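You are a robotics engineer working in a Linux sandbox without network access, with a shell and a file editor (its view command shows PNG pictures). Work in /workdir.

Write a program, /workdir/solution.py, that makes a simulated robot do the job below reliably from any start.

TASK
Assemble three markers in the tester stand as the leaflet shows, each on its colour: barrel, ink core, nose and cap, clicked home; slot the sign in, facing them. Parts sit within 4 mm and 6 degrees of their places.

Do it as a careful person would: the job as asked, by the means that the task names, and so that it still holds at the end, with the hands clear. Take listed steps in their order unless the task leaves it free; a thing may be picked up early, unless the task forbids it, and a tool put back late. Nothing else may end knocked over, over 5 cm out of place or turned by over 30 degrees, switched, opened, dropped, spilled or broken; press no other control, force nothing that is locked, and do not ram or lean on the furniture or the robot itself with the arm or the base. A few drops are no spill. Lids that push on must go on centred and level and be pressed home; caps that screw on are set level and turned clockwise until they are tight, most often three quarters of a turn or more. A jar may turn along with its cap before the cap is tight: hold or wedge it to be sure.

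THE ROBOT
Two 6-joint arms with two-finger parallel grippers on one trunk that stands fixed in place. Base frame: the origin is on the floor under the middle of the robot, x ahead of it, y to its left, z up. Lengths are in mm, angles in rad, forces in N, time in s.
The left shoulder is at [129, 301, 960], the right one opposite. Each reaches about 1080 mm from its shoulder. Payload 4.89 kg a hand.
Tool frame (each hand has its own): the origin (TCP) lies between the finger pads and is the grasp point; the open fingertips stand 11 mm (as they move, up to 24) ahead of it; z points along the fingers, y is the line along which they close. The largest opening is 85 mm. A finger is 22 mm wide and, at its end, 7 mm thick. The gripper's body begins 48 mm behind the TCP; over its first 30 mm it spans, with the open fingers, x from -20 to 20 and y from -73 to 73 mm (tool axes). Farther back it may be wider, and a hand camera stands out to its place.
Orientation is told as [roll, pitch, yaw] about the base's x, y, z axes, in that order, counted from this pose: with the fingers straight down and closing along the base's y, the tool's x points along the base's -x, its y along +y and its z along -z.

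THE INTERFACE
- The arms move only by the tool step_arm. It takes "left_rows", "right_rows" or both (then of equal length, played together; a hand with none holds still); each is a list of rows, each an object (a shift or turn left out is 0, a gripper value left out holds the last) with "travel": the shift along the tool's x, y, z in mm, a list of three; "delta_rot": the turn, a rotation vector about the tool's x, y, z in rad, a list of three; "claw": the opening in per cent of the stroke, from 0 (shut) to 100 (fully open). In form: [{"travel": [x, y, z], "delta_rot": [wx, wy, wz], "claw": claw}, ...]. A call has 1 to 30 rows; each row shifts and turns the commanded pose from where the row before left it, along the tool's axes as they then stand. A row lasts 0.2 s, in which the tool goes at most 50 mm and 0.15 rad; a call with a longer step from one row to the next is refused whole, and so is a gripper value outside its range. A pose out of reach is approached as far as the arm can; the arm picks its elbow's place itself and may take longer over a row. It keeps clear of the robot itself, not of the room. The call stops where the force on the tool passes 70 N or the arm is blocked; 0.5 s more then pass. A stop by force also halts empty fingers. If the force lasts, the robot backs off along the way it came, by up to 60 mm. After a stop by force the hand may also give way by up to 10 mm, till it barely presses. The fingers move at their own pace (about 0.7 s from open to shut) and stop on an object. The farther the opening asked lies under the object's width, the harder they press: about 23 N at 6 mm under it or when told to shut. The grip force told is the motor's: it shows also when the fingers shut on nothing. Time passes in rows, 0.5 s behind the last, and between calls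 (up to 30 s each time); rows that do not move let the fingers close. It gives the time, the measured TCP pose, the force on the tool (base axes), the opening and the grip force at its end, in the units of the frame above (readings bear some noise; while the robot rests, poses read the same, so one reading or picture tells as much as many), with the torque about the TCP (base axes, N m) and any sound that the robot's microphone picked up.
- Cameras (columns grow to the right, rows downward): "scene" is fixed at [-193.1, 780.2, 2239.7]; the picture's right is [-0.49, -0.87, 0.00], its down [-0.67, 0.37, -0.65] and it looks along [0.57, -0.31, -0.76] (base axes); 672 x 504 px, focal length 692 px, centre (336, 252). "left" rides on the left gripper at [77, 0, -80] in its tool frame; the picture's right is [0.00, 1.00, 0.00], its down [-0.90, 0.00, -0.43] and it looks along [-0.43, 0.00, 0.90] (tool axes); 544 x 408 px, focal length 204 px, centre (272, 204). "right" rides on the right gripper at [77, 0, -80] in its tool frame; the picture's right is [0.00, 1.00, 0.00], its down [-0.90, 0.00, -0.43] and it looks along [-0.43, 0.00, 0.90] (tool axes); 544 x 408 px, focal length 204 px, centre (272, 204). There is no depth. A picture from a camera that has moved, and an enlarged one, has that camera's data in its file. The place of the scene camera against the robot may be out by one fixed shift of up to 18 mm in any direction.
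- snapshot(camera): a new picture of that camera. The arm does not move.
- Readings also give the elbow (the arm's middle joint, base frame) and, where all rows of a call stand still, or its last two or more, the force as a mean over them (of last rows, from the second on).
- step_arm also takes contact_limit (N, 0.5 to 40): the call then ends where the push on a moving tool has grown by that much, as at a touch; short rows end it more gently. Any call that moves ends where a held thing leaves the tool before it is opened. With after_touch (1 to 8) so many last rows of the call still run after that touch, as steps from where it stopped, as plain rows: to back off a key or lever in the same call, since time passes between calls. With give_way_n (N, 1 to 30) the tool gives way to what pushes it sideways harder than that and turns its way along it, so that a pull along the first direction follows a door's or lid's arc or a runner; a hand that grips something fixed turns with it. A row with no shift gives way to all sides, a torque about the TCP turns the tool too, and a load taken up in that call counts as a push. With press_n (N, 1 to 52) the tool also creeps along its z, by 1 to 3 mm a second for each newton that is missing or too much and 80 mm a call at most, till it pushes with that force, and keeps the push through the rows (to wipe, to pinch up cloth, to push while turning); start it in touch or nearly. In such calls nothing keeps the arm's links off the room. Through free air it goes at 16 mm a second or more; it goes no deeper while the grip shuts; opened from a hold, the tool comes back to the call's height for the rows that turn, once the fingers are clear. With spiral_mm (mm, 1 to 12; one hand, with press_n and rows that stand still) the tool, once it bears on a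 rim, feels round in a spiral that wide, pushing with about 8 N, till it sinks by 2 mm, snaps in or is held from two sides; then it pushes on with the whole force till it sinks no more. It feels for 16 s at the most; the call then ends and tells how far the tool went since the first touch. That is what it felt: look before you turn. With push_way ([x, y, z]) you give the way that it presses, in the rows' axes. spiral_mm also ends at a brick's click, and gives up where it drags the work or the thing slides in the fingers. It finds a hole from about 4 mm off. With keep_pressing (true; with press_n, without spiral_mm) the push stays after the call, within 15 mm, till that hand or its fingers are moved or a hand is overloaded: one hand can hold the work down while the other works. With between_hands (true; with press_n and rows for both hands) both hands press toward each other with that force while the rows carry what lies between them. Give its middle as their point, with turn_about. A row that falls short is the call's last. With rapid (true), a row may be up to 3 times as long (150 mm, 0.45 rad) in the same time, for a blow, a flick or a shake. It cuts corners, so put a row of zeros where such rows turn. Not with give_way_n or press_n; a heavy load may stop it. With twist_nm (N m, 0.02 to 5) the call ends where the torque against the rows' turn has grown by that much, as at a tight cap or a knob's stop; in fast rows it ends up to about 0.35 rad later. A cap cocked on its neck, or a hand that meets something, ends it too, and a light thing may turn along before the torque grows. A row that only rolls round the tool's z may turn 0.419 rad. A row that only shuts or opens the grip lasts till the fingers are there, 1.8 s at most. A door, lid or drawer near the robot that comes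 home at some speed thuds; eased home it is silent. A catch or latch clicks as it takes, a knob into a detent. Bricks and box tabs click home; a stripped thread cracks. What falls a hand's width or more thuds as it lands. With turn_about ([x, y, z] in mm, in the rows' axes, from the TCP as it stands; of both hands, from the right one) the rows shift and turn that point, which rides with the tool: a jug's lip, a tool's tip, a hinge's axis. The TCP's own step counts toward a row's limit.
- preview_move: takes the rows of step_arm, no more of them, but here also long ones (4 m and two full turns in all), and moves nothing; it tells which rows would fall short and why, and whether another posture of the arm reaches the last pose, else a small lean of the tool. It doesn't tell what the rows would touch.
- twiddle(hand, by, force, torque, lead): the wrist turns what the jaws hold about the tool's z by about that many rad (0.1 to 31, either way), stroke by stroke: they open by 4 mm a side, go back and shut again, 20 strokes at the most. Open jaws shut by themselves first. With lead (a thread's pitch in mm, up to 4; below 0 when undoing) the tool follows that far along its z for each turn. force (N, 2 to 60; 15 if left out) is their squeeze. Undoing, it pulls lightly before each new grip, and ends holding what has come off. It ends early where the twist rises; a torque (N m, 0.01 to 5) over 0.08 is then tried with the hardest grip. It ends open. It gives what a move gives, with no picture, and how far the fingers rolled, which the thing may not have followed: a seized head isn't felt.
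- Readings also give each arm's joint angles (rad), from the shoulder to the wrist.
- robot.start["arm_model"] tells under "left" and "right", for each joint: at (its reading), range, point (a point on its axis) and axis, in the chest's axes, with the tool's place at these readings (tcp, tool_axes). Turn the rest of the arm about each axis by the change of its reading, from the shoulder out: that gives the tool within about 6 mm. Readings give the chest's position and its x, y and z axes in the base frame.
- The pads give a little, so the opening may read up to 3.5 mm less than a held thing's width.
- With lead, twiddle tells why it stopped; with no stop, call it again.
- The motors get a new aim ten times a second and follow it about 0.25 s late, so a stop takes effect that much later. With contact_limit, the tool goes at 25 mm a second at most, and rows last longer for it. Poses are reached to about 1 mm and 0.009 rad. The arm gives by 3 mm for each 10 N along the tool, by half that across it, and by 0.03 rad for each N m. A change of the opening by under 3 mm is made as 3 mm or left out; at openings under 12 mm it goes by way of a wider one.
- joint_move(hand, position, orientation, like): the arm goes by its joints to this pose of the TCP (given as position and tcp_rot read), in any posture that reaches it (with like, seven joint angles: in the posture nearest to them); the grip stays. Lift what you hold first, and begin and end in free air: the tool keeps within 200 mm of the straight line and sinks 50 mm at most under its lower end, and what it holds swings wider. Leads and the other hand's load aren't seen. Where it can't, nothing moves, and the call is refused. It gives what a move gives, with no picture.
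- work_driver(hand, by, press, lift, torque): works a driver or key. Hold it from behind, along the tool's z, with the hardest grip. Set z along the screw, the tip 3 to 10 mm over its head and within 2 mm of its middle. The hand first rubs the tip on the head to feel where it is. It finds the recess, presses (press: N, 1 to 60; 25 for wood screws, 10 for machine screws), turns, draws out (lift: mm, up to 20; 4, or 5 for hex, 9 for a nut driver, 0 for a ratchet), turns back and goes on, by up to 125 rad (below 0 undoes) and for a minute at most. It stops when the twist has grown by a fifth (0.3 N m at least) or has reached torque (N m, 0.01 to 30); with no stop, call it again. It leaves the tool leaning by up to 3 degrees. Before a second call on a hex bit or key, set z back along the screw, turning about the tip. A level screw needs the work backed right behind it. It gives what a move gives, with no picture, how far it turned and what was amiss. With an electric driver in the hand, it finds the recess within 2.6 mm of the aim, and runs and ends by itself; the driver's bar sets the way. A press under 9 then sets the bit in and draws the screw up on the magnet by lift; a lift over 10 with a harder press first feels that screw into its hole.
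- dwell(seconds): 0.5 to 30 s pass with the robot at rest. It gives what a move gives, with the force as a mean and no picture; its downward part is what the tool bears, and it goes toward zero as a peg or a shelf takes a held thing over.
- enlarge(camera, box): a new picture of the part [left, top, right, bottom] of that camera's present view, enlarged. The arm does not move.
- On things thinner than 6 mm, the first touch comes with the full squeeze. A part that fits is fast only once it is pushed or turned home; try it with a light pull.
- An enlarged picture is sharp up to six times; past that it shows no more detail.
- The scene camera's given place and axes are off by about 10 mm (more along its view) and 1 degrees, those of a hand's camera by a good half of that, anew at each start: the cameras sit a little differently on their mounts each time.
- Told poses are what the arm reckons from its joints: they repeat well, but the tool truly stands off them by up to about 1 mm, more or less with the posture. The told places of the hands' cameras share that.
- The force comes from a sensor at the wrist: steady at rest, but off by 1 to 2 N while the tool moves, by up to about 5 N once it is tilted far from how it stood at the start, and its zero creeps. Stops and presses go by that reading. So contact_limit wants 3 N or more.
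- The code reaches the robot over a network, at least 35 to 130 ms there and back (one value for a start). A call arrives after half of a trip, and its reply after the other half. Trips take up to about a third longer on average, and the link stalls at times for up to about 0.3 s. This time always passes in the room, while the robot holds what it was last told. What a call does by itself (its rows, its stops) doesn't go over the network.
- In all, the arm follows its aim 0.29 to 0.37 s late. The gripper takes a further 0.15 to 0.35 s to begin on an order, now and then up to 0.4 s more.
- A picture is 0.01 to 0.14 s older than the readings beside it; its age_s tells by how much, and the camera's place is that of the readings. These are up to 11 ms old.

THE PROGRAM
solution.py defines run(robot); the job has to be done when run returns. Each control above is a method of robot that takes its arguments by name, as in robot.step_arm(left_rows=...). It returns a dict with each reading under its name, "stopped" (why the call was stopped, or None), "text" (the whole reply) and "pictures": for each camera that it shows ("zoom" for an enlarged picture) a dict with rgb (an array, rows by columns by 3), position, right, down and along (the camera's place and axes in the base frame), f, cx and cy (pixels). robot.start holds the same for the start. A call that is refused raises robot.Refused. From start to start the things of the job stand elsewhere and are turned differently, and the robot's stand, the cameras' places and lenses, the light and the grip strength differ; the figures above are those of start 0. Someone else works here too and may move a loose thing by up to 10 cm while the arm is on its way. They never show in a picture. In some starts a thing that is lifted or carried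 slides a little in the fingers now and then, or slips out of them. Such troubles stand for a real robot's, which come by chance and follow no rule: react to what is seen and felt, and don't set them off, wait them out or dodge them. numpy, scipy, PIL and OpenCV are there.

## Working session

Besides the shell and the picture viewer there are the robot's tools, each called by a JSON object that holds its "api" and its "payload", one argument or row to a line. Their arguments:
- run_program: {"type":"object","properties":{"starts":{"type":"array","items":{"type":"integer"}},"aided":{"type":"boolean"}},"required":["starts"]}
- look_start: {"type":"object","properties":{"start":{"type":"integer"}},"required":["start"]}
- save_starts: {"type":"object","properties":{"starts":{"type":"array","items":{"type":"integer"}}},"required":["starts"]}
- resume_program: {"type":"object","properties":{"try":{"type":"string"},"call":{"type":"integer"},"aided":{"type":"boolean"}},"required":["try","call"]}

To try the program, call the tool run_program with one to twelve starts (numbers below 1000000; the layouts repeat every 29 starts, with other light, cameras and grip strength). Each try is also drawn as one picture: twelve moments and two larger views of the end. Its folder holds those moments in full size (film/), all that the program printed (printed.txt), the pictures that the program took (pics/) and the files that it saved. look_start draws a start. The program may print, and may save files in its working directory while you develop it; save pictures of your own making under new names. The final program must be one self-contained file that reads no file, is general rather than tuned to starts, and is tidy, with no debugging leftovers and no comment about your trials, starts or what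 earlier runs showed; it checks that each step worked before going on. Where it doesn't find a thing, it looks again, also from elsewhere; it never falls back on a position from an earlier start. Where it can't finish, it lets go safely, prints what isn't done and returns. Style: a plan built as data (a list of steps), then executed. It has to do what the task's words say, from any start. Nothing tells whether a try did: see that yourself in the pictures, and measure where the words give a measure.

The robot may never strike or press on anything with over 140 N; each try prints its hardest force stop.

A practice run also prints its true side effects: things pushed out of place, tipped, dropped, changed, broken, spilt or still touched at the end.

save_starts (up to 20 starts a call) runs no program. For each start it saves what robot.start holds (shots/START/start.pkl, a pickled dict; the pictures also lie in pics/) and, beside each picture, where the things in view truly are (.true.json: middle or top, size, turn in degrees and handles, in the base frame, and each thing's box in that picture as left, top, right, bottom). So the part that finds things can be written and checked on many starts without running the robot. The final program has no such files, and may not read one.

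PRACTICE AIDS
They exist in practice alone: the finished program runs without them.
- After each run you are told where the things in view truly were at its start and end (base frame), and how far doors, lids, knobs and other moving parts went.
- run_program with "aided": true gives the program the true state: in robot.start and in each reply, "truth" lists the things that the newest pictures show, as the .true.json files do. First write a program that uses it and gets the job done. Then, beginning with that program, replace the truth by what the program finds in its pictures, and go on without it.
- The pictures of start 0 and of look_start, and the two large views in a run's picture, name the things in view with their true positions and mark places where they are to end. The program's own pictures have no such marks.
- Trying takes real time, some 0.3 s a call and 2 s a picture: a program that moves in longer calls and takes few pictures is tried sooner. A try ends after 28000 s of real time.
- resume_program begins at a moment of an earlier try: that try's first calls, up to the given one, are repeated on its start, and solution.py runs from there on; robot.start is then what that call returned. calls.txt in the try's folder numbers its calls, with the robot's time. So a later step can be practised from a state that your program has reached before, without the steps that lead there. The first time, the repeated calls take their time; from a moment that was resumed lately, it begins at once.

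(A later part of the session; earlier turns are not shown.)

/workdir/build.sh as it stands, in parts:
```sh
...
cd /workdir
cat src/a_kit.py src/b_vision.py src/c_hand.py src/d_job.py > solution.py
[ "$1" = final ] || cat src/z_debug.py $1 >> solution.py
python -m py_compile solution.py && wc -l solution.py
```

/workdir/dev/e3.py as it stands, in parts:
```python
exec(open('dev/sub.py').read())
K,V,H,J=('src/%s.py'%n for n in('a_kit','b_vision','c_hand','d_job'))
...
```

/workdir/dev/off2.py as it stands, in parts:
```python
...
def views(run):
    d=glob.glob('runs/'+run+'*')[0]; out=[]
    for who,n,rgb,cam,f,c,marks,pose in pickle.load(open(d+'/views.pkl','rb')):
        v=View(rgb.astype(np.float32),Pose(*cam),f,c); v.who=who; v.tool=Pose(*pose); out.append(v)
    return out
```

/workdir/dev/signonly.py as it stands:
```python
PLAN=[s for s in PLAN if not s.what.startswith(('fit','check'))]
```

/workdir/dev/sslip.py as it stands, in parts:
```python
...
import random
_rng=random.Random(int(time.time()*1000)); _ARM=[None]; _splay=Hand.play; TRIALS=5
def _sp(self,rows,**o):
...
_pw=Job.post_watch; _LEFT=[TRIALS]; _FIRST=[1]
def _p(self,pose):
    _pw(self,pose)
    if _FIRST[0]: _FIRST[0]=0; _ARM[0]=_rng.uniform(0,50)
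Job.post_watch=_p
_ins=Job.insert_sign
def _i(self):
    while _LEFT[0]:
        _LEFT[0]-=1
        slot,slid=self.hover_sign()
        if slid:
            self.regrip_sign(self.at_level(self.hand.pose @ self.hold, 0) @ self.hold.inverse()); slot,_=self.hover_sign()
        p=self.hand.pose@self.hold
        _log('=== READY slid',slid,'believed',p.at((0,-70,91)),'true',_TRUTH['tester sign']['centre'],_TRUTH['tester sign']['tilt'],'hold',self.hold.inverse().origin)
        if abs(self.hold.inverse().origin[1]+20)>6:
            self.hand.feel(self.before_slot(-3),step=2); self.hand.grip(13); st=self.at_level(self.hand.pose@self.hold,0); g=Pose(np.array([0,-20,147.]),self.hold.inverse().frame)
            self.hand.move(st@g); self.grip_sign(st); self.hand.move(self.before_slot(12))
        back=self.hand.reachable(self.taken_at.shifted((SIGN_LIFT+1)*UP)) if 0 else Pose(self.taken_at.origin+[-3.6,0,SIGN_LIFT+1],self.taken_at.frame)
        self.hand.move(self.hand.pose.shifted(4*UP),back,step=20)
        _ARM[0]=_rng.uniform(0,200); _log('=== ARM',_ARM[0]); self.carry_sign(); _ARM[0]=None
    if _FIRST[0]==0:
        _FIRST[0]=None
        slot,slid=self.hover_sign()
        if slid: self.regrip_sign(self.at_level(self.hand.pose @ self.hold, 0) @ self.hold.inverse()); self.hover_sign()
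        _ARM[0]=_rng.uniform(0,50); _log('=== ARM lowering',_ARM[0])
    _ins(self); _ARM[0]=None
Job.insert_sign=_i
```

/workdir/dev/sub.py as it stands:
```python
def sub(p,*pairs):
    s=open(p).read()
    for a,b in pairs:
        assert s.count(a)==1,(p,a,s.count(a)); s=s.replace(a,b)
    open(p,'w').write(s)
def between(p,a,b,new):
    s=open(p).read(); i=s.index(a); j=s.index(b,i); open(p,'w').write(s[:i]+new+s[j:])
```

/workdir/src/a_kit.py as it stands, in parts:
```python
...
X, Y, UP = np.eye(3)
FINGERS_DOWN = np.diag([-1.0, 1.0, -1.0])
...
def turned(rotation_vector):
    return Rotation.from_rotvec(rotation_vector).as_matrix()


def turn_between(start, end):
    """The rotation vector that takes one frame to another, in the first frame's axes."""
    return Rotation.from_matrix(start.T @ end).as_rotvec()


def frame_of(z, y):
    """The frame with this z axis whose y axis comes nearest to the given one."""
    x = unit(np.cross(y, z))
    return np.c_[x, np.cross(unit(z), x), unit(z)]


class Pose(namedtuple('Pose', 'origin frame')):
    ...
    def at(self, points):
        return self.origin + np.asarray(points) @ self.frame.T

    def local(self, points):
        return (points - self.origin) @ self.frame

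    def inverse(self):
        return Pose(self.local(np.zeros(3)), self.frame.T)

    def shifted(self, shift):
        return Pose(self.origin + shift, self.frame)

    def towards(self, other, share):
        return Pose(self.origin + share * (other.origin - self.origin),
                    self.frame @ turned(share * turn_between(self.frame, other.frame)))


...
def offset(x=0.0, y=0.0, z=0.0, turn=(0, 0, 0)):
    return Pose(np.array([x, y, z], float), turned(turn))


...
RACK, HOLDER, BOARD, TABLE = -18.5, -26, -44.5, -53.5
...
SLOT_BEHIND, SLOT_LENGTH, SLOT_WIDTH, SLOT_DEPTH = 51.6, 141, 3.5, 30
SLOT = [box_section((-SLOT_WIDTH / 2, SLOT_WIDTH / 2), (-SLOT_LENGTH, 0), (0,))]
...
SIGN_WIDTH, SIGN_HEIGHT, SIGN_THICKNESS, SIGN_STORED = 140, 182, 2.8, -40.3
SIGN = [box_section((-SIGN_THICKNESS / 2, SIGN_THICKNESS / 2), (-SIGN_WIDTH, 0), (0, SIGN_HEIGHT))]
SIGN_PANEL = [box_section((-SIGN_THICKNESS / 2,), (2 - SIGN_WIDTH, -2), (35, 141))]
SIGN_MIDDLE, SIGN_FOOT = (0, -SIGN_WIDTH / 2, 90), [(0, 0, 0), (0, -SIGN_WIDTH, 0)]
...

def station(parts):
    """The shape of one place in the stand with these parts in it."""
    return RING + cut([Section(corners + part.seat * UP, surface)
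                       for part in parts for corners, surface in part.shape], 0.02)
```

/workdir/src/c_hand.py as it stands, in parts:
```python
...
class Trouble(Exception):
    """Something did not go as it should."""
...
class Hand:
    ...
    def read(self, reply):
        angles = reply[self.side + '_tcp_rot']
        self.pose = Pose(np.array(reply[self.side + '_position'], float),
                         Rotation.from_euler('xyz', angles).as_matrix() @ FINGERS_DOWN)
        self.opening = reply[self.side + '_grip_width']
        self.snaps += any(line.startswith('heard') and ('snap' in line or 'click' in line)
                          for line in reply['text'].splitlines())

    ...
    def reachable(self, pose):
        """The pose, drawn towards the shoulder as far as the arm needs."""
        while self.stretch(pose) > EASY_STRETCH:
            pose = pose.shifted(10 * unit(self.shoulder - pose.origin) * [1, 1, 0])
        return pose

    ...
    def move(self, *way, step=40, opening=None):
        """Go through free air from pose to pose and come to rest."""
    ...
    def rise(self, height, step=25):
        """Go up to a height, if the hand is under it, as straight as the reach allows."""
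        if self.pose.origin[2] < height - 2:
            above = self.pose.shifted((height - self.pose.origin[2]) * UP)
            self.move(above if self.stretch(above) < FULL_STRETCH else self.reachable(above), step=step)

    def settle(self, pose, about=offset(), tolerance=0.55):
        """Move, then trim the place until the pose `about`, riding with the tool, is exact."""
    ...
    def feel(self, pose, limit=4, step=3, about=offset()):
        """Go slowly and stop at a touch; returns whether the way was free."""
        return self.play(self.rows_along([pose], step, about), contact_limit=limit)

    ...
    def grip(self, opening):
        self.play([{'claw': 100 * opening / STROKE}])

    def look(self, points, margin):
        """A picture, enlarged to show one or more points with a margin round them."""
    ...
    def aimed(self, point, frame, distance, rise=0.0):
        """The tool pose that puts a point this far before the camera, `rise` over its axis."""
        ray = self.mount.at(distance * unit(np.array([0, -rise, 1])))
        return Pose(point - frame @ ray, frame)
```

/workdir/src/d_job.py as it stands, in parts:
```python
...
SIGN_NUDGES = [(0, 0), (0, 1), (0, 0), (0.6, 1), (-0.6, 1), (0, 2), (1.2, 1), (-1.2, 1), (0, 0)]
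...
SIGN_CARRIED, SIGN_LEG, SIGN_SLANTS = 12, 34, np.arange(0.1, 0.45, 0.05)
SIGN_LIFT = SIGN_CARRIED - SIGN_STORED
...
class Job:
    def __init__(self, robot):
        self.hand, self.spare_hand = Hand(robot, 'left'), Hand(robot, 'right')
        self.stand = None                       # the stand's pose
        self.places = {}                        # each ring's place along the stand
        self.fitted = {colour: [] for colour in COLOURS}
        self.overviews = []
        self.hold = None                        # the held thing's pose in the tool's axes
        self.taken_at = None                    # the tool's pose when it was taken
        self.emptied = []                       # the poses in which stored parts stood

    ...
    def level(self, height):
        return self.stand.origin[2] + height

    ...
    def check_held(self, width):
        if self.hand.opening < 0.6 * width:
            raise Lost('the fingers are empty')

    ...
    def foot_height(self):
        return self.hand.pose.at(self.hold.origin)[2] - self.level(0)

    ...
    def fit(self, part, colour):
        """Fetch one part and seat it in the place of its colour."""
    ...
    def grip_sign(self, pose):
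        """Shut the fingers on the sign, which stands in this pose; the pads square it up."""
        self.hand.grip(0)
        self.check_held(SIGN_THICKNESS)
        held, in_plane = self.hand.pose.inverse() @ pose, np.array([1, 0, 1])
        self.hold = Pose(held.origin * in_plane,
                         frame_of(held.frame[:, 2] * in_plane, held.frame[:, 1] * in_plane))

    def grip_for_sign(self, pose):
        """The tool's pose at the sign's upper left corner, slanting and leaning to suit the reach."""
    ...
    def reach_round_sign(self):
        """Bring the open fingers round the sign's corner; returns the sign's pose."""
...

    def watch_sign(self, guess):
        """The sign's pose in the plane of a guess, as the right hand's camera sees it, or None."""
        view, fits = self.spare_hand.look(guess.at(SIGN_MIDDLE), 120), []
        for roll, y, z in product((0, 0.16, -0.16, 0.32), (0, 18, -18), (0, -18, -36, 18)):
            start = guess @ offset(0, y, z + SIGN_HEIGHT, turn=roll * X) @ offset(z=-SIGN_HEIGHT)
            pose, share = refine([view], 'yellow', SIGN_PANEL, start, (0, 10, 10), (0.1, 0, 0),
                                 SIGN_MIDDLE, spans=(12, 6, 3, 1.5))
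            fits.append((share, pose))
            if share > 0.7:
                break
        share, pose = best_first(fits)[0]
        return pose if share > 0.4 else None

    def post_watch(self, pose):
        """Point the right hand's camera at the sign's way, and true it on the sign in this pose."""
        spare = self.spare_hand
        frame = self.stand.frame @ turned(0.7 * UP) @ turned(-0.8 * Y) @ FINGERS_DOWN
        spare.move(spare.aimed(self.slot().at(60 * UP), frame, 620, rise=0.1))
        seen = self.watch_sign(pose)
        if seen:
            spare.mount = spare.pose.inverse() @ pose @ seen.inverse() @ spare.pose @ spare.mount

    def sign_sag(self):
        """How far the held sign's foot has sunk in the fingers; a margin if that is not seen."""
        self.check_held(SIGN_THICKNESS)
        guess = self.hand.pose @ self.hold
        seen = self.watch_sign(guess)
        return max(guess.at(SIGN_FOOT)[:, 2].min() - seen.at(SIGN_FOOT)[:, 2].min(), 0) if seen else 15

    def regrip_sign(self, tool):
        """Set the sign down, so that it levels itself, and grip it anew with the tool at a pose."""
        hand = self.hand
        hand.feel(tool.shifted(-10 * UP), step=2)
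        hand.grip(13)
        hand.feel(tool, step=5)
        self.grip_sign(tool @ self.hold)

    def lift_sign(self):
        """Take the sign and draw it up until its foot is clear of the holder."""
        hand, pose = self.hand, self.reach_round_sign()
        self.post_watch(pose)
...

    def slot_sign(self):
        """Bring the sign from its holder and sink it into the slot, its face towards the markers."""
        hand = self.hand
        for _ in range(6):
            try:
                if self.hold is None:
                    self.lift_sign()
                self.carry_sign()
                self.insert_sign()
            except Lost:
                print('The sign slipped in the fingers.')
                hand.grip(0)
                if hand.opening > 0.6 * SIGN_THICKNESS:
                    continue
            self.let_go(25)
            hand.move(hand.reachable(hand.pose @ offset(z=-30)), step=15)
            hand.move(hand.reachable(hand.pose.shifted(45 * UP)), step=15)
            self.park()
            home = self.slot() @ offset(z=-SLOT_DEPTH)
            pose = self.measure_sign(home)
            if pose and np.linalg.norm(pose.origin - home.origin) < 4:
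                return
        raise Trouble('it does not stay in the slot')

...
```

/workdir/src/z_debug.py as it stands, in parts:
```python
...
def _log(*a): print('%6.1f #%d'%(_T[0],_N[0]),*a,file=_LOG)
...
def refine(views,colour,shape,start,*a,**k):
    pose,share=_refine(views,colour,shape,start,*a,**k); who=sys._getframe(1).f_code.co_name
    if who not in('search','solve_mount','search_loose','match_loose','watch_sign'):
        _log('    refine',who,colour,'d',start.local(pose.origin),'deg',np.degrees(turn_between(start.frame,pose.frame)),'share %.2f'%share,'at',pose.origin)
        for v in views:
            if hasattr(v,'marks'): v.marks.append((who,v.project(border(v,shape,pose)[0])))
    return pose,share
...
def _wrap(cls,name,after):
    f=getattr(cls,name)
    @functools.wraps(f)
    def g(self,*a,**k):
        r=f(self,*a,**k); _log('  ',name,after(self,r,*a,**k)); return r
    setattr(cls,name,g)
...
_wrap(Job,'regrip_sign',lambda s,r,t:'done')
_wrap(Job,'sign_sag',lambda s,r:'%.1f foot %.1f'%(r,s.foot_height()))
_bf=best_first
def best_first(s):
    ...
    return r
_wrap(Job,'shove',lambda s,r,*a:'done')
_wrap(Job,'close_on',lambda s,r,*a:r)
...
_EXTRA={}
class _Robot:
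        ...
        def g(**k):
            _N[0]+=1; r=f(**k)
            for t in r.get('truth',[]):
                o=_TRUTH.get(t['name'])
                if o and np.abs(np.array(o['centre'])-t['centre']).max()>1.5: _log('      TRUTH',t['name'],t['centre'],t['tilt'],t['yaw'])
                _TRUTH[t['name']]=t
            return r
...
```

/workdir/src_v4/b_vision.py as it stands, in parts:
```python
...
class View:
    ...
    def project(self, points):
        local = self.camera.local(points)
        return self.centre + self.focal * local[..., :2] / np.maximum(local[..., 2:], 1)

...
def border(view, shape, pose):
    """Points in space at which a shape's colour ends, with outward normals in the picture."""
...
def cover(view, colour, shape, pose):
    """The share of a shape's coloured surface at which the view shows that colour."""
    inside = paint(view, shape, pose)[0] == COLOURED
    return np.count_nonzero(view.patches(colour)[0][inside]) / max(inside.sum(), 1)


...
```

```bash
cd /workdir && echo 106; awk '$1>282 && $1<325' runs/033_start106/log.txt | cut -c1-150 | head -75; echo 55;  awk '$1>251 && $1<288' runs/033_start55/log.txt | grep -v 'measure_corner'| cut -c1-150 | head -60
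```

```text
106
 282.7 #204    grip 0 w 2.9 f 20.2
 282.7 #204    regrip_sign done
 282.7 #205       TRUTH tester sign [928.0, 246.0, 896.0] 2 -90.0
 284.4 #205    feel True err [-0.26 -0.14 -0.01] F [-0.6  0.1 -0.4] w 2.9
 284.4 #206    look 66 hover_sign
 284.4 #206     refine hover_sign black d [ 0.41  0.2  -0.  ] deg [ 0.  0. -0.] share 1.00 at [946.04 320.77 793.43]
 284.4 #206     refine measure_corner white d [0.02 0.   0.  ] deg [-0.  0. -0.] share 0.63 at [931.36 318.57 805.74]
 284.4 #206     refine measure_corner white d [-0. -3.  0.] deg [-0. -0. -0.] share 1.00 at [931.37 315.57 805.72]
 284.4 #206     refine measure_corner white d [-0.04  0.    0.  ] deg [-0. -0. -0.] share 1.00 at [931.33 315.57 805.72]
 284.4 #206 === ARM lowering 46.60398097775052
 284.4 #207       TRUTH tester sign [929.0, 248.0, 896.0] 2 -90.0
 285.4 #207    feel True err [ 0.32  0.26 -0.41] F [-0.3 -0.4 -0.1] w 2.9
 285.4 #208    look 67 hover_sign
 285.4 #208     refine hover_sign black d [ 0.49  0.3  -0.  ] deg [0. 0. 0.] share 1.00 at [946.12 320.87 793.43]
 285.4 #208     refine measure_corner white d [-0.  0.  0.] deg [-0. -0. -0.] share 1.00 at [932.18 317.78 805.02]
 285.4 #208     refine measure_corner white d [-0.   -0.01 -0.  ] deg [0. 0. 0.] share 1.00 at [932.18 317.77 805.02]
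 285.4 #208     refine measure_corner white d [-0.  0.  0.] deg [-0.  0. -0.] share 1.00 at [932.18 317.77 805.02]
 285.4 #209       TRUTH tester sign [944.0, 253.0, 890.0] 3 -90.0
 292.3 #213    settle err [ 0.27 -0.14  0.29] deg [0.3  0.04 0.15] stretch 802
 292.3 #214       TRUTH tester sign [944.0, 254.0, 884.0] 4 -90.0
 293.8 #214    feel True err [-0.59  0.66 -0.22] F [-0.7 -0.8 -0.3] w 2.9
 294.7 #215    feel True err [ 0.21 -0.74 -0.62] F [-0.9 -0.9 -0.2] w 2.9
 294.7 #216       TRUTH tester sign [944.0, 252.0, 879.0] 1 -90.0
 296.2 #216    feel True err [0.19 0.15 0.7 ] F [-0.3 -0.3 -0.1] w 2.9
 296.2 #216 === SLIP row 3 of 14 n 2 at [943.4 282.7 935. ]
 296.2 #217       TRUTH tester sign [945.0, 250.0, 854.0] 1 -90.0
 298.3 #217    feel False err [ 0.19  0.55 18.1 ] F [-0.5 -0.1  0.9] w 2.9
 298.3 #218       TRUTH tester sign [945.0, 250.0, 879.0] 1 -90.0
 300.6 #218    lower_sign False foot 11.9
 300.6 #219       TRUTH tester sign [942.0, 249.0, 880.0] 3 -90.0
 301.9 #219    feel False err [12.52  2.25  0.59] F [0.1 0.  0.1] w 2.9
 301.9 #220    look 68 hover_sign
 301.9 #220     refine hover_sign black d [0.4  0.35 0.  ] deg [-0. -0.  0.] share 0.58 at [946.04 320.92 793.43]
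 301.9 #220     refine measure_corner white d [ 0.77  0.   -0.  ] deg [-0.  0.  0.] share 1.00 at [944.84 320.05 806.11]
 301.9 #220     refine measure_corner white d [ 0.    2.86 -0.  ] deg [0. 0. 0.] share 0.85 at [944.83 322.91 806.11]
 301.9 #220     refine measure_corner white d [0.09 0.   0.  ] deg [-0. -0.  0.] share 0.96 at [944.93 322.91 806.11]
 301.9 #221       TRUTH tester sign [942.0, 250.0, 865.0] 2 -90.0
 304.7 #221    feel False err [1.   0.3  7.28] F [ 0.3 -0.2  0.1] w 2.9
 304.7 #222       TRUTH tester sign [944.0, 250.0, 854.0] 1 -90.0
 306.0 #222    grip 13 w 12.7 f 0.1
 306.9 #223    feel True err [-0.2  -0.1   0.58] F [-0.1 -0.2  0. ] w 12.7
 306.9 #224       TRUTH tester sign [942.0, 250.0, 855.0] 2 -90.0
 308.6 #224    grip 0 w 2.9 f 19.7
 308.6 #224    regrip_sign done
 308.6 #225       TRUTH tester sign [931.0, 246.0, 866.0] 4 -90.0
 308.6 #225       TRUTH tester stand [904.0, 247.0, 772.0] 1 -90.0
 310.1 #225    feel True err [ 0.37  0.51 -1.08] F [ 2.3  0.5 -1.4] w 3.2
 310.1 #226    look 69 hover_sign
 310.1 #226     refine hover_sign black d [ 0.57 -0.    0.  ] deg [ 0. -0. -0.] share 0.36 at [946.21 320.57 793.43]
 310.1 #226     refine measure_corner white d [2.31 0.   0.  ] deg [ 0. -0.  0.] share 1.00 at [935.48 319.29 804.85]
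 310.1 #226     refine measure_corner white d [ 0.   -0.71  0.  ] deg [-0.  0.  0.] share 0.90 at [935.48 318.58 804.85]
 310.1 #226     refine measure_corner white d [ 0.01  0.   -0.  ] deg [ 0. -0. -0.] share 1.00 at [935.49 318.58 804.85]
 310.1 #227       TRUTH tester sign [938.0, 250.0, 860.0] 2 -90.0
 316.9 #231    settle err [ 0.05 -0.53  0.36] deg [ 0.13 -0.31 -0.08] stretch 799
 316.9 #232       TRUTH tester sign [939.0, 250.0, 857.0] 2 -90.0
 318.8 #232    feel False err [-0.45 -0.03  2.84] F [-2.7 -0.4  0.3] w 3.2
 318.8 #233       TRUTH tester sign [941.0, 251.0, 868.0] 2 -90.0
 320.5 #233    lower_sign False foot 10.4
 320.5 #234       TRUTH tester sign [934.0, 246.0, 868.0] 4 -90.0
 322.2 #234    feel False err [4.69 1.3  1.51] F [ 1.6 -0.8  1.2] w 2.9
 322.2 #235    look 70 hover_sign
 322.2 #235     refine hover_sign black d [ 2.04 -0.    0.  ] deg [ 0. -0. -0.] share 0.26 at [947.68 320.57 793.43]
 322.2 #235     refine measure_corner white d [-1.83  0.    0.  ] deg [-0. -0. -0.] share 1.00 at [937.41 318.22 806.85]
 322.2 #235     refine measure_corner white d [ 0.    1.34 -0.  ] deg [ 0. -0. -0.] share 1.00 at [937.41 319.56 806.84]
 322.2 #235     refine measure_corner white d [0.02 0.   0.  ] deg [-0. -0. -0.] share 1.00 at [937.43 319.56 806.84]
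 323.6 #236    feel False err [ 0.5   0.3  23.11] F [ 1.5 -0.4  1.4] w 2.9
 323.6 #237       TRUTH tester sign [937.0, 247.0, 854.0] 2 -90.0
55
 252.1 #192    grip 0 w 2.8 f 25.1
 252.1 #192    regrip_sign done
 252.1 #193       TRUTH tester sign [878.0, 296.0, 895.0] 2 -90.0
 253.3 #193    feel True err [ 0.26 -0.04 -1.1 ] F [-0.3  0.4 -0.2] w 2.8
 253.3 #194    look 67 hover_sign
 253.3 #194     refine hover_sign black d [0.46 0.61 0.  ] deg [-0. -0.  0.] share 1.00 at [897.02 321.29 794.12]
 253.3 #194 === ARM lowering 46.60398097775052
 254.3 #195    feel True err [-0.64 -0.54  0.2 ] F [-0.2  0.4 -0.2] w 2.8
 254.3 #196    look 68 hover_sign
 254.3 #196     refine hover_sign black d [ 0.36  0.49 -0.  ] deg [ 0.  0. -0.] share 1.00 at [896.92 321.17 794.12]
 254.3 #197       TRUTH tester sign [878.0, 296.0, 884.0] 2 -90.0
 256.9 #197    feel False err [0.5  0.3  9.98] F [-0.6 -0.2  1.4] w 2.8
 256.9 #198       TRUTH tester sign [875.0, 296.0, 884.0] 4 -90.0
 258.1 #198    grip 13 w 12.8 f 0.0
 258.9 #199    feel True err [-0.6  -0.2  -0.22] F [-0.5  0.2  0.7] w 12.8
 258.9 #200       TRUTH tester sign [877.0, 296.0, 884.0] 2 -90.0
 260.2 #200    grip 0 w 2.8 f 25.2
 260.2 #200    regrip_sign done
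 260.2 #201       TRUTH tester sign [878.0, 296.0, 896.0] 2 -90.0
 261.4 #201    feel True err [-0.24  0.26 -0.29] F [-0.2  0.3 -0.2] w 2.8
 261.4 #202    look 69 hover_sign
 261.4 #202     refine hover_sign black d [0.33 0.54 0.  ] deg [ 0. -0. -0.] share 1.00 at [896.89 321.22 794.12]
 261.4 #202 === SLIP row 1 of 7 n 2 at [876.4 294.  953.4]
 261.4 #203       TRUTH tester sign [895.0, 294.0, 884.0] 1 -90.0
 265.3 #204    settle err [0.14 0.18 0.11] deg [-0.3   0.3   0.02] stretch 753
 266.7 #205    feel False err [-0.12 -0.39  5.71] F [-0.4  0.5  0.6] w 2.8
 266.7 #206       TRUTH tester sign [894.0, 294.0, 894.0] 1 -90.0
 268.3 #206    lower_sign False foot 11.8
 268.3 #207       TRUTH tester sign [879.0, 288.0, 893.0] 3 -90.0
 269.8 #207    feel True err [ 0.36 -0.04  0.31] F [-0.3  0.2  0.5] w 2.8
 269.8 #208    look 70 hover_sign
 269.8 #208     refine hover_sign black d [ 0.5   0.46 -0.  ] deg [ 0.  0. -0.] share 1.00 at [897.05 321.14 794.12]
 269.8 #209       TRUTH tester sign [879.0, 288.0, 886.0] 3 -90.0
 271.9 #209    feel False err [-0.1  0.1 15. ] F [-0.2  0.2  1. ] w 2.8
 271.9 #210       TRUTH tester sign [875.0, 289.0, 884.0] 4 -90.0
 273.1 #210    grip 13 w 12.8 f 0.0
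 274.2 #211    feel True err [ 0.2  0.  -0.3] F [-0.4  0.4  0.4] w 12.8
 274.2 #212       TRUTH tester sign [879.0, 289.0, 884.0] 3 -90.0
 275.6 #212    grip 0 w 2.8 f 24.6
 275.6 #212    regrip_sign done
 275.6 #213       TRUTH tester sign [878.0, 289.0, 896.0] 2 -90.0
 276.9 #213    feel True err [-0.66 -0.34 -0.29] F [-0.3  0.4 -0.1] w 2.8
 276.9 #214    look 71 hover_sign
 276.9 #214     refine hover_sign black d [0.32 0.73 0.  ] deg [-0. -0.  0.] share 1.00 at [896.87 321.4  794.12]
 276.9 #215       TRUTH tester sign [894.0, 297.0, 887.0] 3 -90.0
 283.4 #219    settle err [-0.46  0.35 -0.23] deg [ 0.17 -0.11 -0.15] stretch 753
 284.7 #220    feel False err [ 0.59 -0.36  5.21] F [-0.6  0.3  1.6] w 2.8
 284.7 #221       TRUTH tester sign [895.0, 296.0, 896.0] 3 -90.0
 286.3 #221    lower_sign False foot 11.6
 286.3 #222       TRUTH tester sign [878.0, 290.0, 895.0] 3 -90.0
 287.8 #222    feel True err [-0.26  0.36 -0.19] F [-0.3  0.2  0.7] w 2.8
 287.8 #223    look 72 hover_sign
 287.8 #223     refine hover_sign black d [0.4  0.64 0.  ] deg [ 0. -0. -0.] share 1.00 at [896.96 321.31 794.12]
 287.8 #224       TRUTH tester sign [879.0, 290.0, 884.0] 3 -90.0
```

```bash
cd /workdir && python - <<'EOF'
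exec(open('dev/sub.py').read())
between('src/d_job.py','    def watch_sign(self, guess):','    def slot_sign','''    def watch_sign(self, guess):
        """The sign's pose in the plane of a guess, as the right hand's camera sees it, or None."""
        view, middle = self.spare_hand.look(guess.at(SIGN_MIDDLE), 130), offset(*SIGN_MIDDLE)
        starts = [guess @ middle @ offset(0, y, z, turn=roll * X) @ middle.inverse() for y, z, roll
                  in product(range(-30, 76, 15), range(-45, 31, 15), np.arange(-2, 4) * 0.15)]
        starts.sort(key=lambda start: -cover(view, 'yellow', SIGN_PANEL, start))
        pose, share = max((refine([view], 'yellow', SIGN_PANEL, start, (0, 10, 10), (0.1, 0, 0), SIGN_MIDDLE,
                                  spans=(12, 6, 3, 1.5)) for start in [guess] + starts[:8]),
                          key=lambda fit: fit[1])
        return pose if share > 0.45 else None

    def post_watch(self, pose):
        """Point the right hand's camera at the sign's way, and true it on the sign in this pose."""
        spare = self.spare_hand
        frame = self.stand.frame @ turned(0.7 * UP) @ turned(-0.8 * Y) @ FINGERS_DOWN
        spare.move(spare.aimed(self.slot().at(60 * UP), frame, 620, rise=0.1))
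        seen = self.watch_sign(pose)
        if seen:
            spare.mount = spare.pose.inverse() @ pose @ seen.inverse() @ spare.pose @ spare.mount

    def track_sign(self):
        """Bring the hold up to date if the sign has slid; returns the height of its lowest corner."""
        self.check_held(SIGN_THICKNESS)
        pose = self.hand.pose @ self.hold
        seen = self.watch_sign(pose)
        if seen and foot_shift(pose, seen) > 5:
            pose, self.hold, self.slid = seen, self.hand.pose.inverse() @ seen, True
        return pose.at(SIGN_FOOT)[:, 2].min() - self.level(0)

    def regrip_sign(self, standing):
        """Set the sign down in a pose, so that it levels itself, and take it by its corner anew."""
        hand = self.hand
        hand.feel(standing.shifted(-10 * UP) @ self.hold.inverse(), step=2)
        hand.grip(13)
        hand.feel(standing @ self.grip_for_sign(standing), step=5)
        self.grip_sign(standing)

    def lift_sign(self):
        """Take the sign and draw it up until its foot is clear of the holder."""
        hand, pose = self.hand, self.reach_round_sign()
        self.post_watch(pose)
        self.grip_sign(pose)
        self.taken_at = hand.pose
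        for _ in range(4):
            hand.move(hand.pose.shifted(SIGN_LIFT * pose.frame[:, 2]), step=8)
            if self.track_sign() > HOLDER + 2:
                return
            self.regrip_sign(pose)
        raise Trouble('it does not come out of its holder')

    def before_slot(self, height):
        """The sign's pose just before the slot, with its foot at a height."""
        return self.slot() @ offset(-14, -3, height, turn=-0.04 * Y)

    def carry_sign(self):
        """Take the sign before the slot in short legs, with a look at it after each."""
        hand = self.hand
        for _ in range(16):
            lowest = self.track_sign()
            hand.rise(hand.pose.origin[2] + SIGN_CARRIED - lowest, step=8)
            goal = hand.reachable(self.before_slot(SIGN_CARRIED) @ self.hold.inverse())
            way = foot_shift(hand.pose @ self.hold, goal @ self.hold)
            if way < 4:
                return
            hand.feel(hand.pose.towards(goal, min(SIGN_LEG / way, 1)), step=5)
        raise Trouble('its way to the slot is barred')

    def measure_corner(self, view, guess):
        """The held sign's pose, from its left edge across and from the end of its foot along."""
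        across = {'shift': (2, 0, 0), 'spans': (3, 1),
                  'using': lambda p: (p[:, 1] > -0.1) & (abs(p[:, 2] - 15) < 14)}
        along = {'shift': (0, 20, 0), 'spans': (12, 2),
                 'using': lambda p: (p[:, 1] > -0.1) & (p[:, 2] < 0.1)}
        for aside in (0, -12, 12):
            pose, _ = refine([view], 'white', SIGN, guess @ offset(y=aside), **across)
            pose, foot_share = refine([view], 'white', SIGN, pose, **along)
            pose, edge_share = refine([view], 'white', SIGN, pose, **across)
            if min(foot_share, edge_share) > 0.55:
                return pose
        return guess

    def hover_sign(self):
        """Hold the sign before the slot and measure both; returns the slot's left end."""
        hand = self.hand
        self.carry_sign()
        view, guess = hand.look(self.slot().at((-7, 0, 0)), 34), hand.pose @ self.hold
        slot, share = refine([view], 'black', SLOT, self.slot(), (3, 3, 0), spans=(3, 1.5, 1),
                             using=lambda p: p[:, 1] > -20)
        sign = self.measure_corner(view, guess)
        self.hold, self.slid = hand.pose.inverse() @ sign, self.slid or foot_shift(guess, sign) > 2.5
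        return slot if share > 0.5 else self.slot()

    def lower_sign(self, slot):
        """Dip the left corner into the slot, draw it to the end, level the sign and sink it."""
        hand = self.hand

        def tool(inside, height, roll):
            return slot @ offset(0, -inside, height, turn=(-roll, -0.02, 0)) @ self.hold.inverse()

        hand.settle(tool(2.5, 2, 0.05), self.hold, tolerance=0.25)
        way = [(2.5, -4, 0.05), (0.2, -4, 0.05), (0.2, -6, 0), (0.4, -SLOT_DEPTH - 1.5, 0)]
        for inside, height, roll in way:
            hand.feel(tool(inside, height, roll), limit=4, step=2, about=self.hold)
            self.check_held(SIGN_THICKNESS)
            if self.foot_height() > height + (4 if height < -10 else 2):
                self.track_sign()
                return foot_shift(hand.pose @ self.hold, slot @ offset(z=-SLOT_DEPTH)) < 6
        return True

    def insert_sign(self):
        for attempt, nudge in enumerate(SIGN_NUDGES):
            slot = self.hover_sign()
            if self.slid or attempt % 3 == 2:
                self.regrip_sign(self.before_slot(0))
                slot = self.hover_sign()
            if self.lower_sign(slot @ offset(*nudge)):
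                return
        raise Trouble('it does not go into the slot')

''')
sub('src/d_job.py',
("""                self.carry_sign()
                self.insert_sign()
""","""                self.insert_sign()
"""),
("""                         frame_of(held.frame[:, 2] * in_plane, held.frame[:, 1] * in_plane))
""","""                         frame_of(held.frame[:, 2] * in_plane, held.frame[:, 1] * in_plane))
        self.slid = False
"""),
("""        self.emptied = []  ""","""        self.slid = False                       # whether the sign has moved in the fingers
        self.emptied = []  """))
sub('src/a_kit.py',
("""def station(parts):""","""def foot_shift(pose, other):
    \"\"\"How far the ends of the sign's foot move from one pose to another, at the most.\"\"\"
    return np.linalg.norm(pose.at(SIGN_FOOT) - other.at(SIGN_FOOT), axis=1).max()


def station(parts):"""))
between('src/z_debug.py','_bf=best_first',"_wrap(Job,'shove'",'''_ws=Job.watch_sign; _FITS=[]; _WG={}
def _w(self,g):
    _FITS.clear(); t=time.time(); r=_ws(self,g); s,p,v=max(_FITS,key=lambda f:f[0]); far=[x for x,q,_ in _FITS if np.linalg.norm(q.origin-p.origin)>5]
    v.marks.append(('w',v.project(border(v,SIGN_PANEL,p)[0]))); _EXTRA[v.n]=('sign',tuple(g),dict(_TRUTH))
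    tr=_TRUTH.get('tester sign')
    _log('    refine watch yellow d',g.local(p.at(SIGN_MIDDLE))-SIGN_MIDDLE,'roll %.1f'%np.degrees(turn_between(g.frame,p.frame)[0]),'share %.2f'%s,'rival %.2f'%max(far+[0]),'%.1fs'%(time.time()-t),'err',(p.at((0,-70,91))-tr['centre']).round() if tr else '')
    return r
Job.watch_sign=_w
''')
sub('src/z_debug.py',("    if who not in(","    if who=='<genexpr>': _FITS.append((share,pose,views[0]))\n    elif who not in("),
("_wrap(Job,'sign_sag',lambda s,r:'%.1f foot %.1f'%(r,s.foot_height()))","_wrap(Job,'track_sign',lambda s,r:'lowest %.1f slid %s'%(r,s.slid))"))
between('dev/sslip.py','def _i(self):','Job.insert_sign=_i','''def _ready(self):
    self.hover_sign(); slid=self.slid
    if slid: self.regrip_sign(self.before_slot(0)); self.hover_sign()
    p=self.hand.pose@self.hold; tr=_TRUTH['tester sign']
    _log('=== READY slid',slid,'err',(p.at((0,-70,91))-tr['centre']).round(),'tilt',tr['tilt'],'hold',self.hold.inverse().origin.round())
def _i(self):
    while _LEFT[0]:
        _LEFT[0]-=1; _ready(self)
        back=self.stand@offset(53,297,13,turn=-0.06*Y)@self.hold.inverse()
        self.hand.move(self.hand.pose.shifted(4*UP),self.hand.reachable(back),step=20)
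        _ARM[0]=_rng.uniform(0,200); _log('=== ARM',_ARM[0]); self.carry_sign(); _ARM[0]=None
    if _FIRST[0]==0:
        _FIRST[0]=None; _ready(self)
        _ARM[0]=_rng.uniform(0,55); _log('=== ARM lowering',_ARM[0])
    _ins(self); _ARM[0]=None
''')
sub('dev/sslip.py',("_rng=random.Random(int(time.time()*1000))","_rng=random.Random()"),
("    _pw(self,pose)\n","    _pw(self,pose); _rng.seed(repr(pose.origin.tolist()))\n"))
EOF
./build.sh "dev/sslip.py dev/signonly.py"
```

```text
1630 solution.py
```

{"api": "run_program", "payload": {
  "starts": [106,110,55,19],
  "aided": true
}}

```text
start 106: the program ran to its end; ended at 269 s after 189 calls; force stops 0; side effects: none; picture: runs/034_start106/film.png
truly, at the start (base frame, mm): red marker barrel middle [870.0, 450.0, 796.0], turned -90.0 degrees; red ink core middle [795.0, 530.0, 800.0], turned -90.0 degrees; green marker barrel middle [720.0, 450.0, 796.0], turned -90.0 degrees; green ink core middle [870.0, 530.0, 800.0], turned -90.0 degrees; blue marker barrel middle [795.0, 450.0, 796.0], turned -90.0 degrees; blue ink core middle [720.0, 530.0, 800.0], turned -90.0 degrees; tester sign middle [946.0, 477.0, 844.0], turned -90.0 degrees; red marker nose middle [870.0, 50.0, 783.0], turned -90.0 degrees; red jumbo cap middle [720.0, -30.0, 782.0], turned -90.0 degrees; green marker nose middle [795.0, 50.0, 783.0], turned -90.0 degrees; green jumbo cap middle [870.0, -30.0, 782.0], turned -90.0 degrees; blue marker nose middle [720.0, 50.0, 783.0], turned -90.0 degrees; blue jumbo cap middle [795.0, -30.0, 782.0], turned -90.0 degrees; marker kit board middle [835.0, 250.0, 757.0], turned -90.0 degrees
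truly, at the end (base frame, mm): red marker barrel middle [870.0, 450.0, 796.0], turned -90.0 degrees; red ink core middle [795.0, 530.0, 800.0], turned -90.0 degrees; green marker barrel middle [720.0, 450.0, 796.0], turned -90.0 degrees; green ink core middle [870.0, 530.0, 800.0], turned -90.0 degrees; blue marker barrel middle [795.0, 450.0, 796.0], turned -90.0 degrees; blue ink core middle [720.0, 530.0, 800.0], turned -90.0 degrees; tester sign middle [986.0, 489.0, 767.0], turned -90.0 degrees; red marker nose middle [870.0, 50.0, 783.0], turned -90.0 degrees; red jumbo cap middle [720.0, -30.0, 782.0], turned -90.0 degrees; green marker nose middle [795.0, 50.0, 783.0], turned -90.0 degrees; green jumbo cap middle [870.0, -30.0, 782.0], turned -90.0 degrees; blue marker nose middle [720.0, 50.0, 783.0], turned -90.0 degrees; blue jumbo cap middle [795.0, -30.0, 782.0], turned -90.0 degrees; marker kit board middle [835.0, 250.0, 757.0], turned -90.0 degrees; tester stand middle [913.0, 250.0, 771.0], turned -90.0 degrees
The sign slipped in the fingers.
Could not slot the sign in: it is nowhere to be seen standing.
Not done: slot the sign in.

start 110: the program ran to its end; ended at 190 s after 132 calls; force stops 0; side effects: none; picture: runs/034_start110/film.png
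truly, at the start (base frame, mm): red marker barrel middle [870.0, 500.0, 796.0], turned -90.0 degrees; red ink core middle [795.0, 580.0, 800.0], turned -90.0 degrees; green marker barrel middle [720.0, 500.0, 796.0], turned -90.0 degrees; green ink core middle [870.0, 580.0, 800.0], turned -90.0 degrees; blue marker barrel middle [795.0, 500.0, 796.0], turned -90.0 degrees; blue ink core middle [720.0, 580.0, 800.0], turned -90.0 degrees; tester sign middle [946.0, 527.0, 844.0], turned -90.0 degrees; red marker nose middle [870.0, 100.0, 783.0], turned -90.0 degrees; red jumbo cap middle [720.0, 20.0, 782.0], turned -90.0 degrees; green marker nose middle [795.0, 100.0, 783.0], turned -90.0 degrees; green jumbo cap middle [870.0, 20.0, 782.0], turned -90.0 degrees; blue marker nose middle [720.0, 100.0, 783.0], turned -90.0 degrees; blue jumbo cap middle [795.0, 20.0, 782.0], turned -90.0 degrees; marker kit board middle [835.0, 300.0, 757.0], turned -90.0 degrees
truly, at the end (base frame, mm): red marker barrel middle [870.0, 500.0, 796.0], turned -90.0 degrees; red ink core middle [795.0, 580.0, 800.0], turned -90.0 degrees; green marker barrel middle [720.0, 500.0, 796.0], turned -90.0 degrees; green ink core middle [870.0, 580.0, 800.0], turned -90.0 degrees; blue marker barrel middle [795.0, 500.0, 796.0], turned -90.0 degrees; blue ink core middle [720.0, 580.0, 800.0], turned -90.0 degrees; tester sign middle [986.0, 593.0, 768.0], turned -10.0 degrees; red marker nose middle [870.0, 100.0, 783.0], turned -90.0 degrees; red jumbo cap middle [720.0, 20.0, 782.0], turned -90.0 degrees; green marker nose middle [795.0, 100.0, 783.0], turned -90.0 degrees; green jumbo cap middle [870.0, 20.0, 782.0], turned -90.0 degrees; blue marker nose middle [720.0, 100.0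, 783.0], turned -90.0 degrees; blue jumbo cap middle [795.0, 20.0, 782.0], turned -90.0 degrees; marker kit board middle [835.0, 300.0, 757.0], turned -90.0 degrees; tester stand middle [913.0, 300.0, 771.0], turned -90.0 degrees
The sign slipped in the fingers.
Could not slot the sign in: it is nowhere to be seen standing.
Not done: slot the sign in.

start 55: the program ran to its end; ended at 384 s after 286 calls; force stops 0; side effects: none; picture: runs/034_start55/film.png
truly, at the start (base frame, mm): red marker barrel middle [820.0, 450.0, 796.0], turned -90.0 degrees; red ink core middle [745.0, 530.0, 800.0], turned -90.0 degrees; green marker barrel middle [670.0, 450.0, 796.0], turned -90.0 degrees; green ink core middle [820.0, 530.0, 800.0], turned -90.0 degrees; blue marker barrel middle [745.0, 450.0, 796.0], turned -90.0 degrees; blue ink core middle [670.0, 530.0, 800.0], turned -90.0 degrees; tester sign middle [896.0, 477.0, 844.0], turned -90.0 degrees; red marker nose middle [820.0, 50.0, 783.0], turned -90.0 degrees; red jumbo cap middle [670.0, -30.0, 782.0], turned -90.0 degrees; green marker nose middle [745.0, 50.0, 783.0], turned -90.0 degrees; green jumbo cap middle [820.0, -30.0, 782.0], turned -90.0 degrees; blue marker nose middle [670.0, 50.0, 783.0], turned -90.0 degrees; blue jumbo cap middle [745.0, -30.0, 782.0], turned -90.0 degrees; marker kit board middle [785.0, 250.0, 757.0], turned -90.0 degrees
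truly, at the end (base frame, mm): red marker barrel middle [820.0, 450.0, 796.0], turned -90.0 degrees; red ink core middle [745.0, 530.0, 800.0], turned -90.0 degrees; green marker barrel middle [670.0, 450.0, 796.0], turned -90.0 degrees; green ink core middle [820.0, 530.0, 800.0], turned -90.0 degrees; blue marker barrel middle [745.0, 450.0, 796.0], turned -90.0 degrees; blue ink core middle [670.0, 530.0, 800.0], turned -90.0 degrees; tester sign middle [894.0, 234.0, 871.0], turned -90.0 degrees; red marker nose middle [820.0, 50.0, 783.0], turned -90.0 degrees; red jumbo cap middle [670.0, -30.0, 782.0], turned -90.0 degrees; green marker nose middle [745.0, 50.0, 783.0], turned -90.0 degrees; green jumbo cap middle [820.0, -30.0, 782.0], turned -90.0 degrees; blue marker nose middle [670.0, 50.0, 783.0], turned -90.0 degrees; blue jumbo cap middle [745.0, -30.0, 782.0], turned -90.0 degrees; marker kit board middle [785.0, 250.0, 757.0], turned -90.0 degrees; tester stand middle [863.0, 250.0, 771.0], turned -90.0 degrees
Could not slot the sign in: it is nowhere to be seen standing.
Not done: slot the sign in.

start 19: the program ran to its end; ended at 193 s after 135 calls; force stops 0; side effects: none; picture: runs/034_start19/film.png
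truly, at the start (base frame, mm): red marker barrel middle [870.0, 450.0, 796.0], turned -90.0 degrees; red ink core middle [795.0, 530.0, 800.0], turned -90.0 degrees; green marker barrel middle [720.0, 450.0, 796.0], turned -90.0 degrees; green ink core middle [870.0, 530.0, 800.0], turned -90.0 degrees; blue marker barrel middle [795.0, 450.0, 796.0], turned -90.0 degrees; blue ink core middle [720.0, 530.0, 800.0], turned -90.0 degrees; tester sign middle [946.0, 477.0, 844.0], turned -90.0 degrees; red marker nose middle [870.0, 50.0, 783.0], turned -90.0 degrees; red jumbo cap middle [720.0, -30.0, 782.0], turned -90.0 degrees; green marker nose middle [795.0, 50.0, 783.0], turned -90.0 degrees; green jumbo cap middle [870.0, -30.0, 782.0], turned -90.0 degrees; blue marker nose middle [720.0, 50.0, 783.0], turned -90.0 degrees; blue jumbo cap middle [795.0, -30.0, 782.0], turned -90.0 degrees
truly, at the end (base frame, mm): red marker barrel middle [870.0, 450.0, 796.0], turned -90.0 degrees; red ink core middle [795.0, 530.0, 800.0], turned -90.0 degrees; green marker barrel middle [720.0, 450.0, 796.0], turned -90.0 degrees; green ink core middle [870.0, 530.0, 800.0], turned -90.0 degrees; blue marker barrel middle [795.0, 450.0, 796.0], turned -90.0 degrees; blue ink core middle [720.0, 530.0, 800.0], turned -90.0 degrees; tester sign middle [992.0, 542.0, 765.0], turned 7.0 degrees; red marker nose middle [870.0, 50.0, 783.0], turned -90.0 degrees; red jumbo cap middle [720.0, -30.0, 782.0], turned -90.0 degrees; green marker nose middle [795.0, 50.0, 783.0], turned -90.0 degrees; green jumbo cap middle [870.0, -30.0, 782.0], turned -90.0 degrees; blue marker nose middle [720.0, 50.0, 783.0], turned -90.0 degrees; blue jumbo cap middle [795.0, -30.0,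 782.0], turned -90.0 degrees; marker kit board middle [835.0, 250.0, 757.0], turned -90.0 degrees; tester stand middle [913.0, 250.0, 771.0], turned -90.0 degrees
The sign slipped in the fingers.
Could not slot the sign in: it is nowhere to be seen standing.
Not done: slot the sign in.
```

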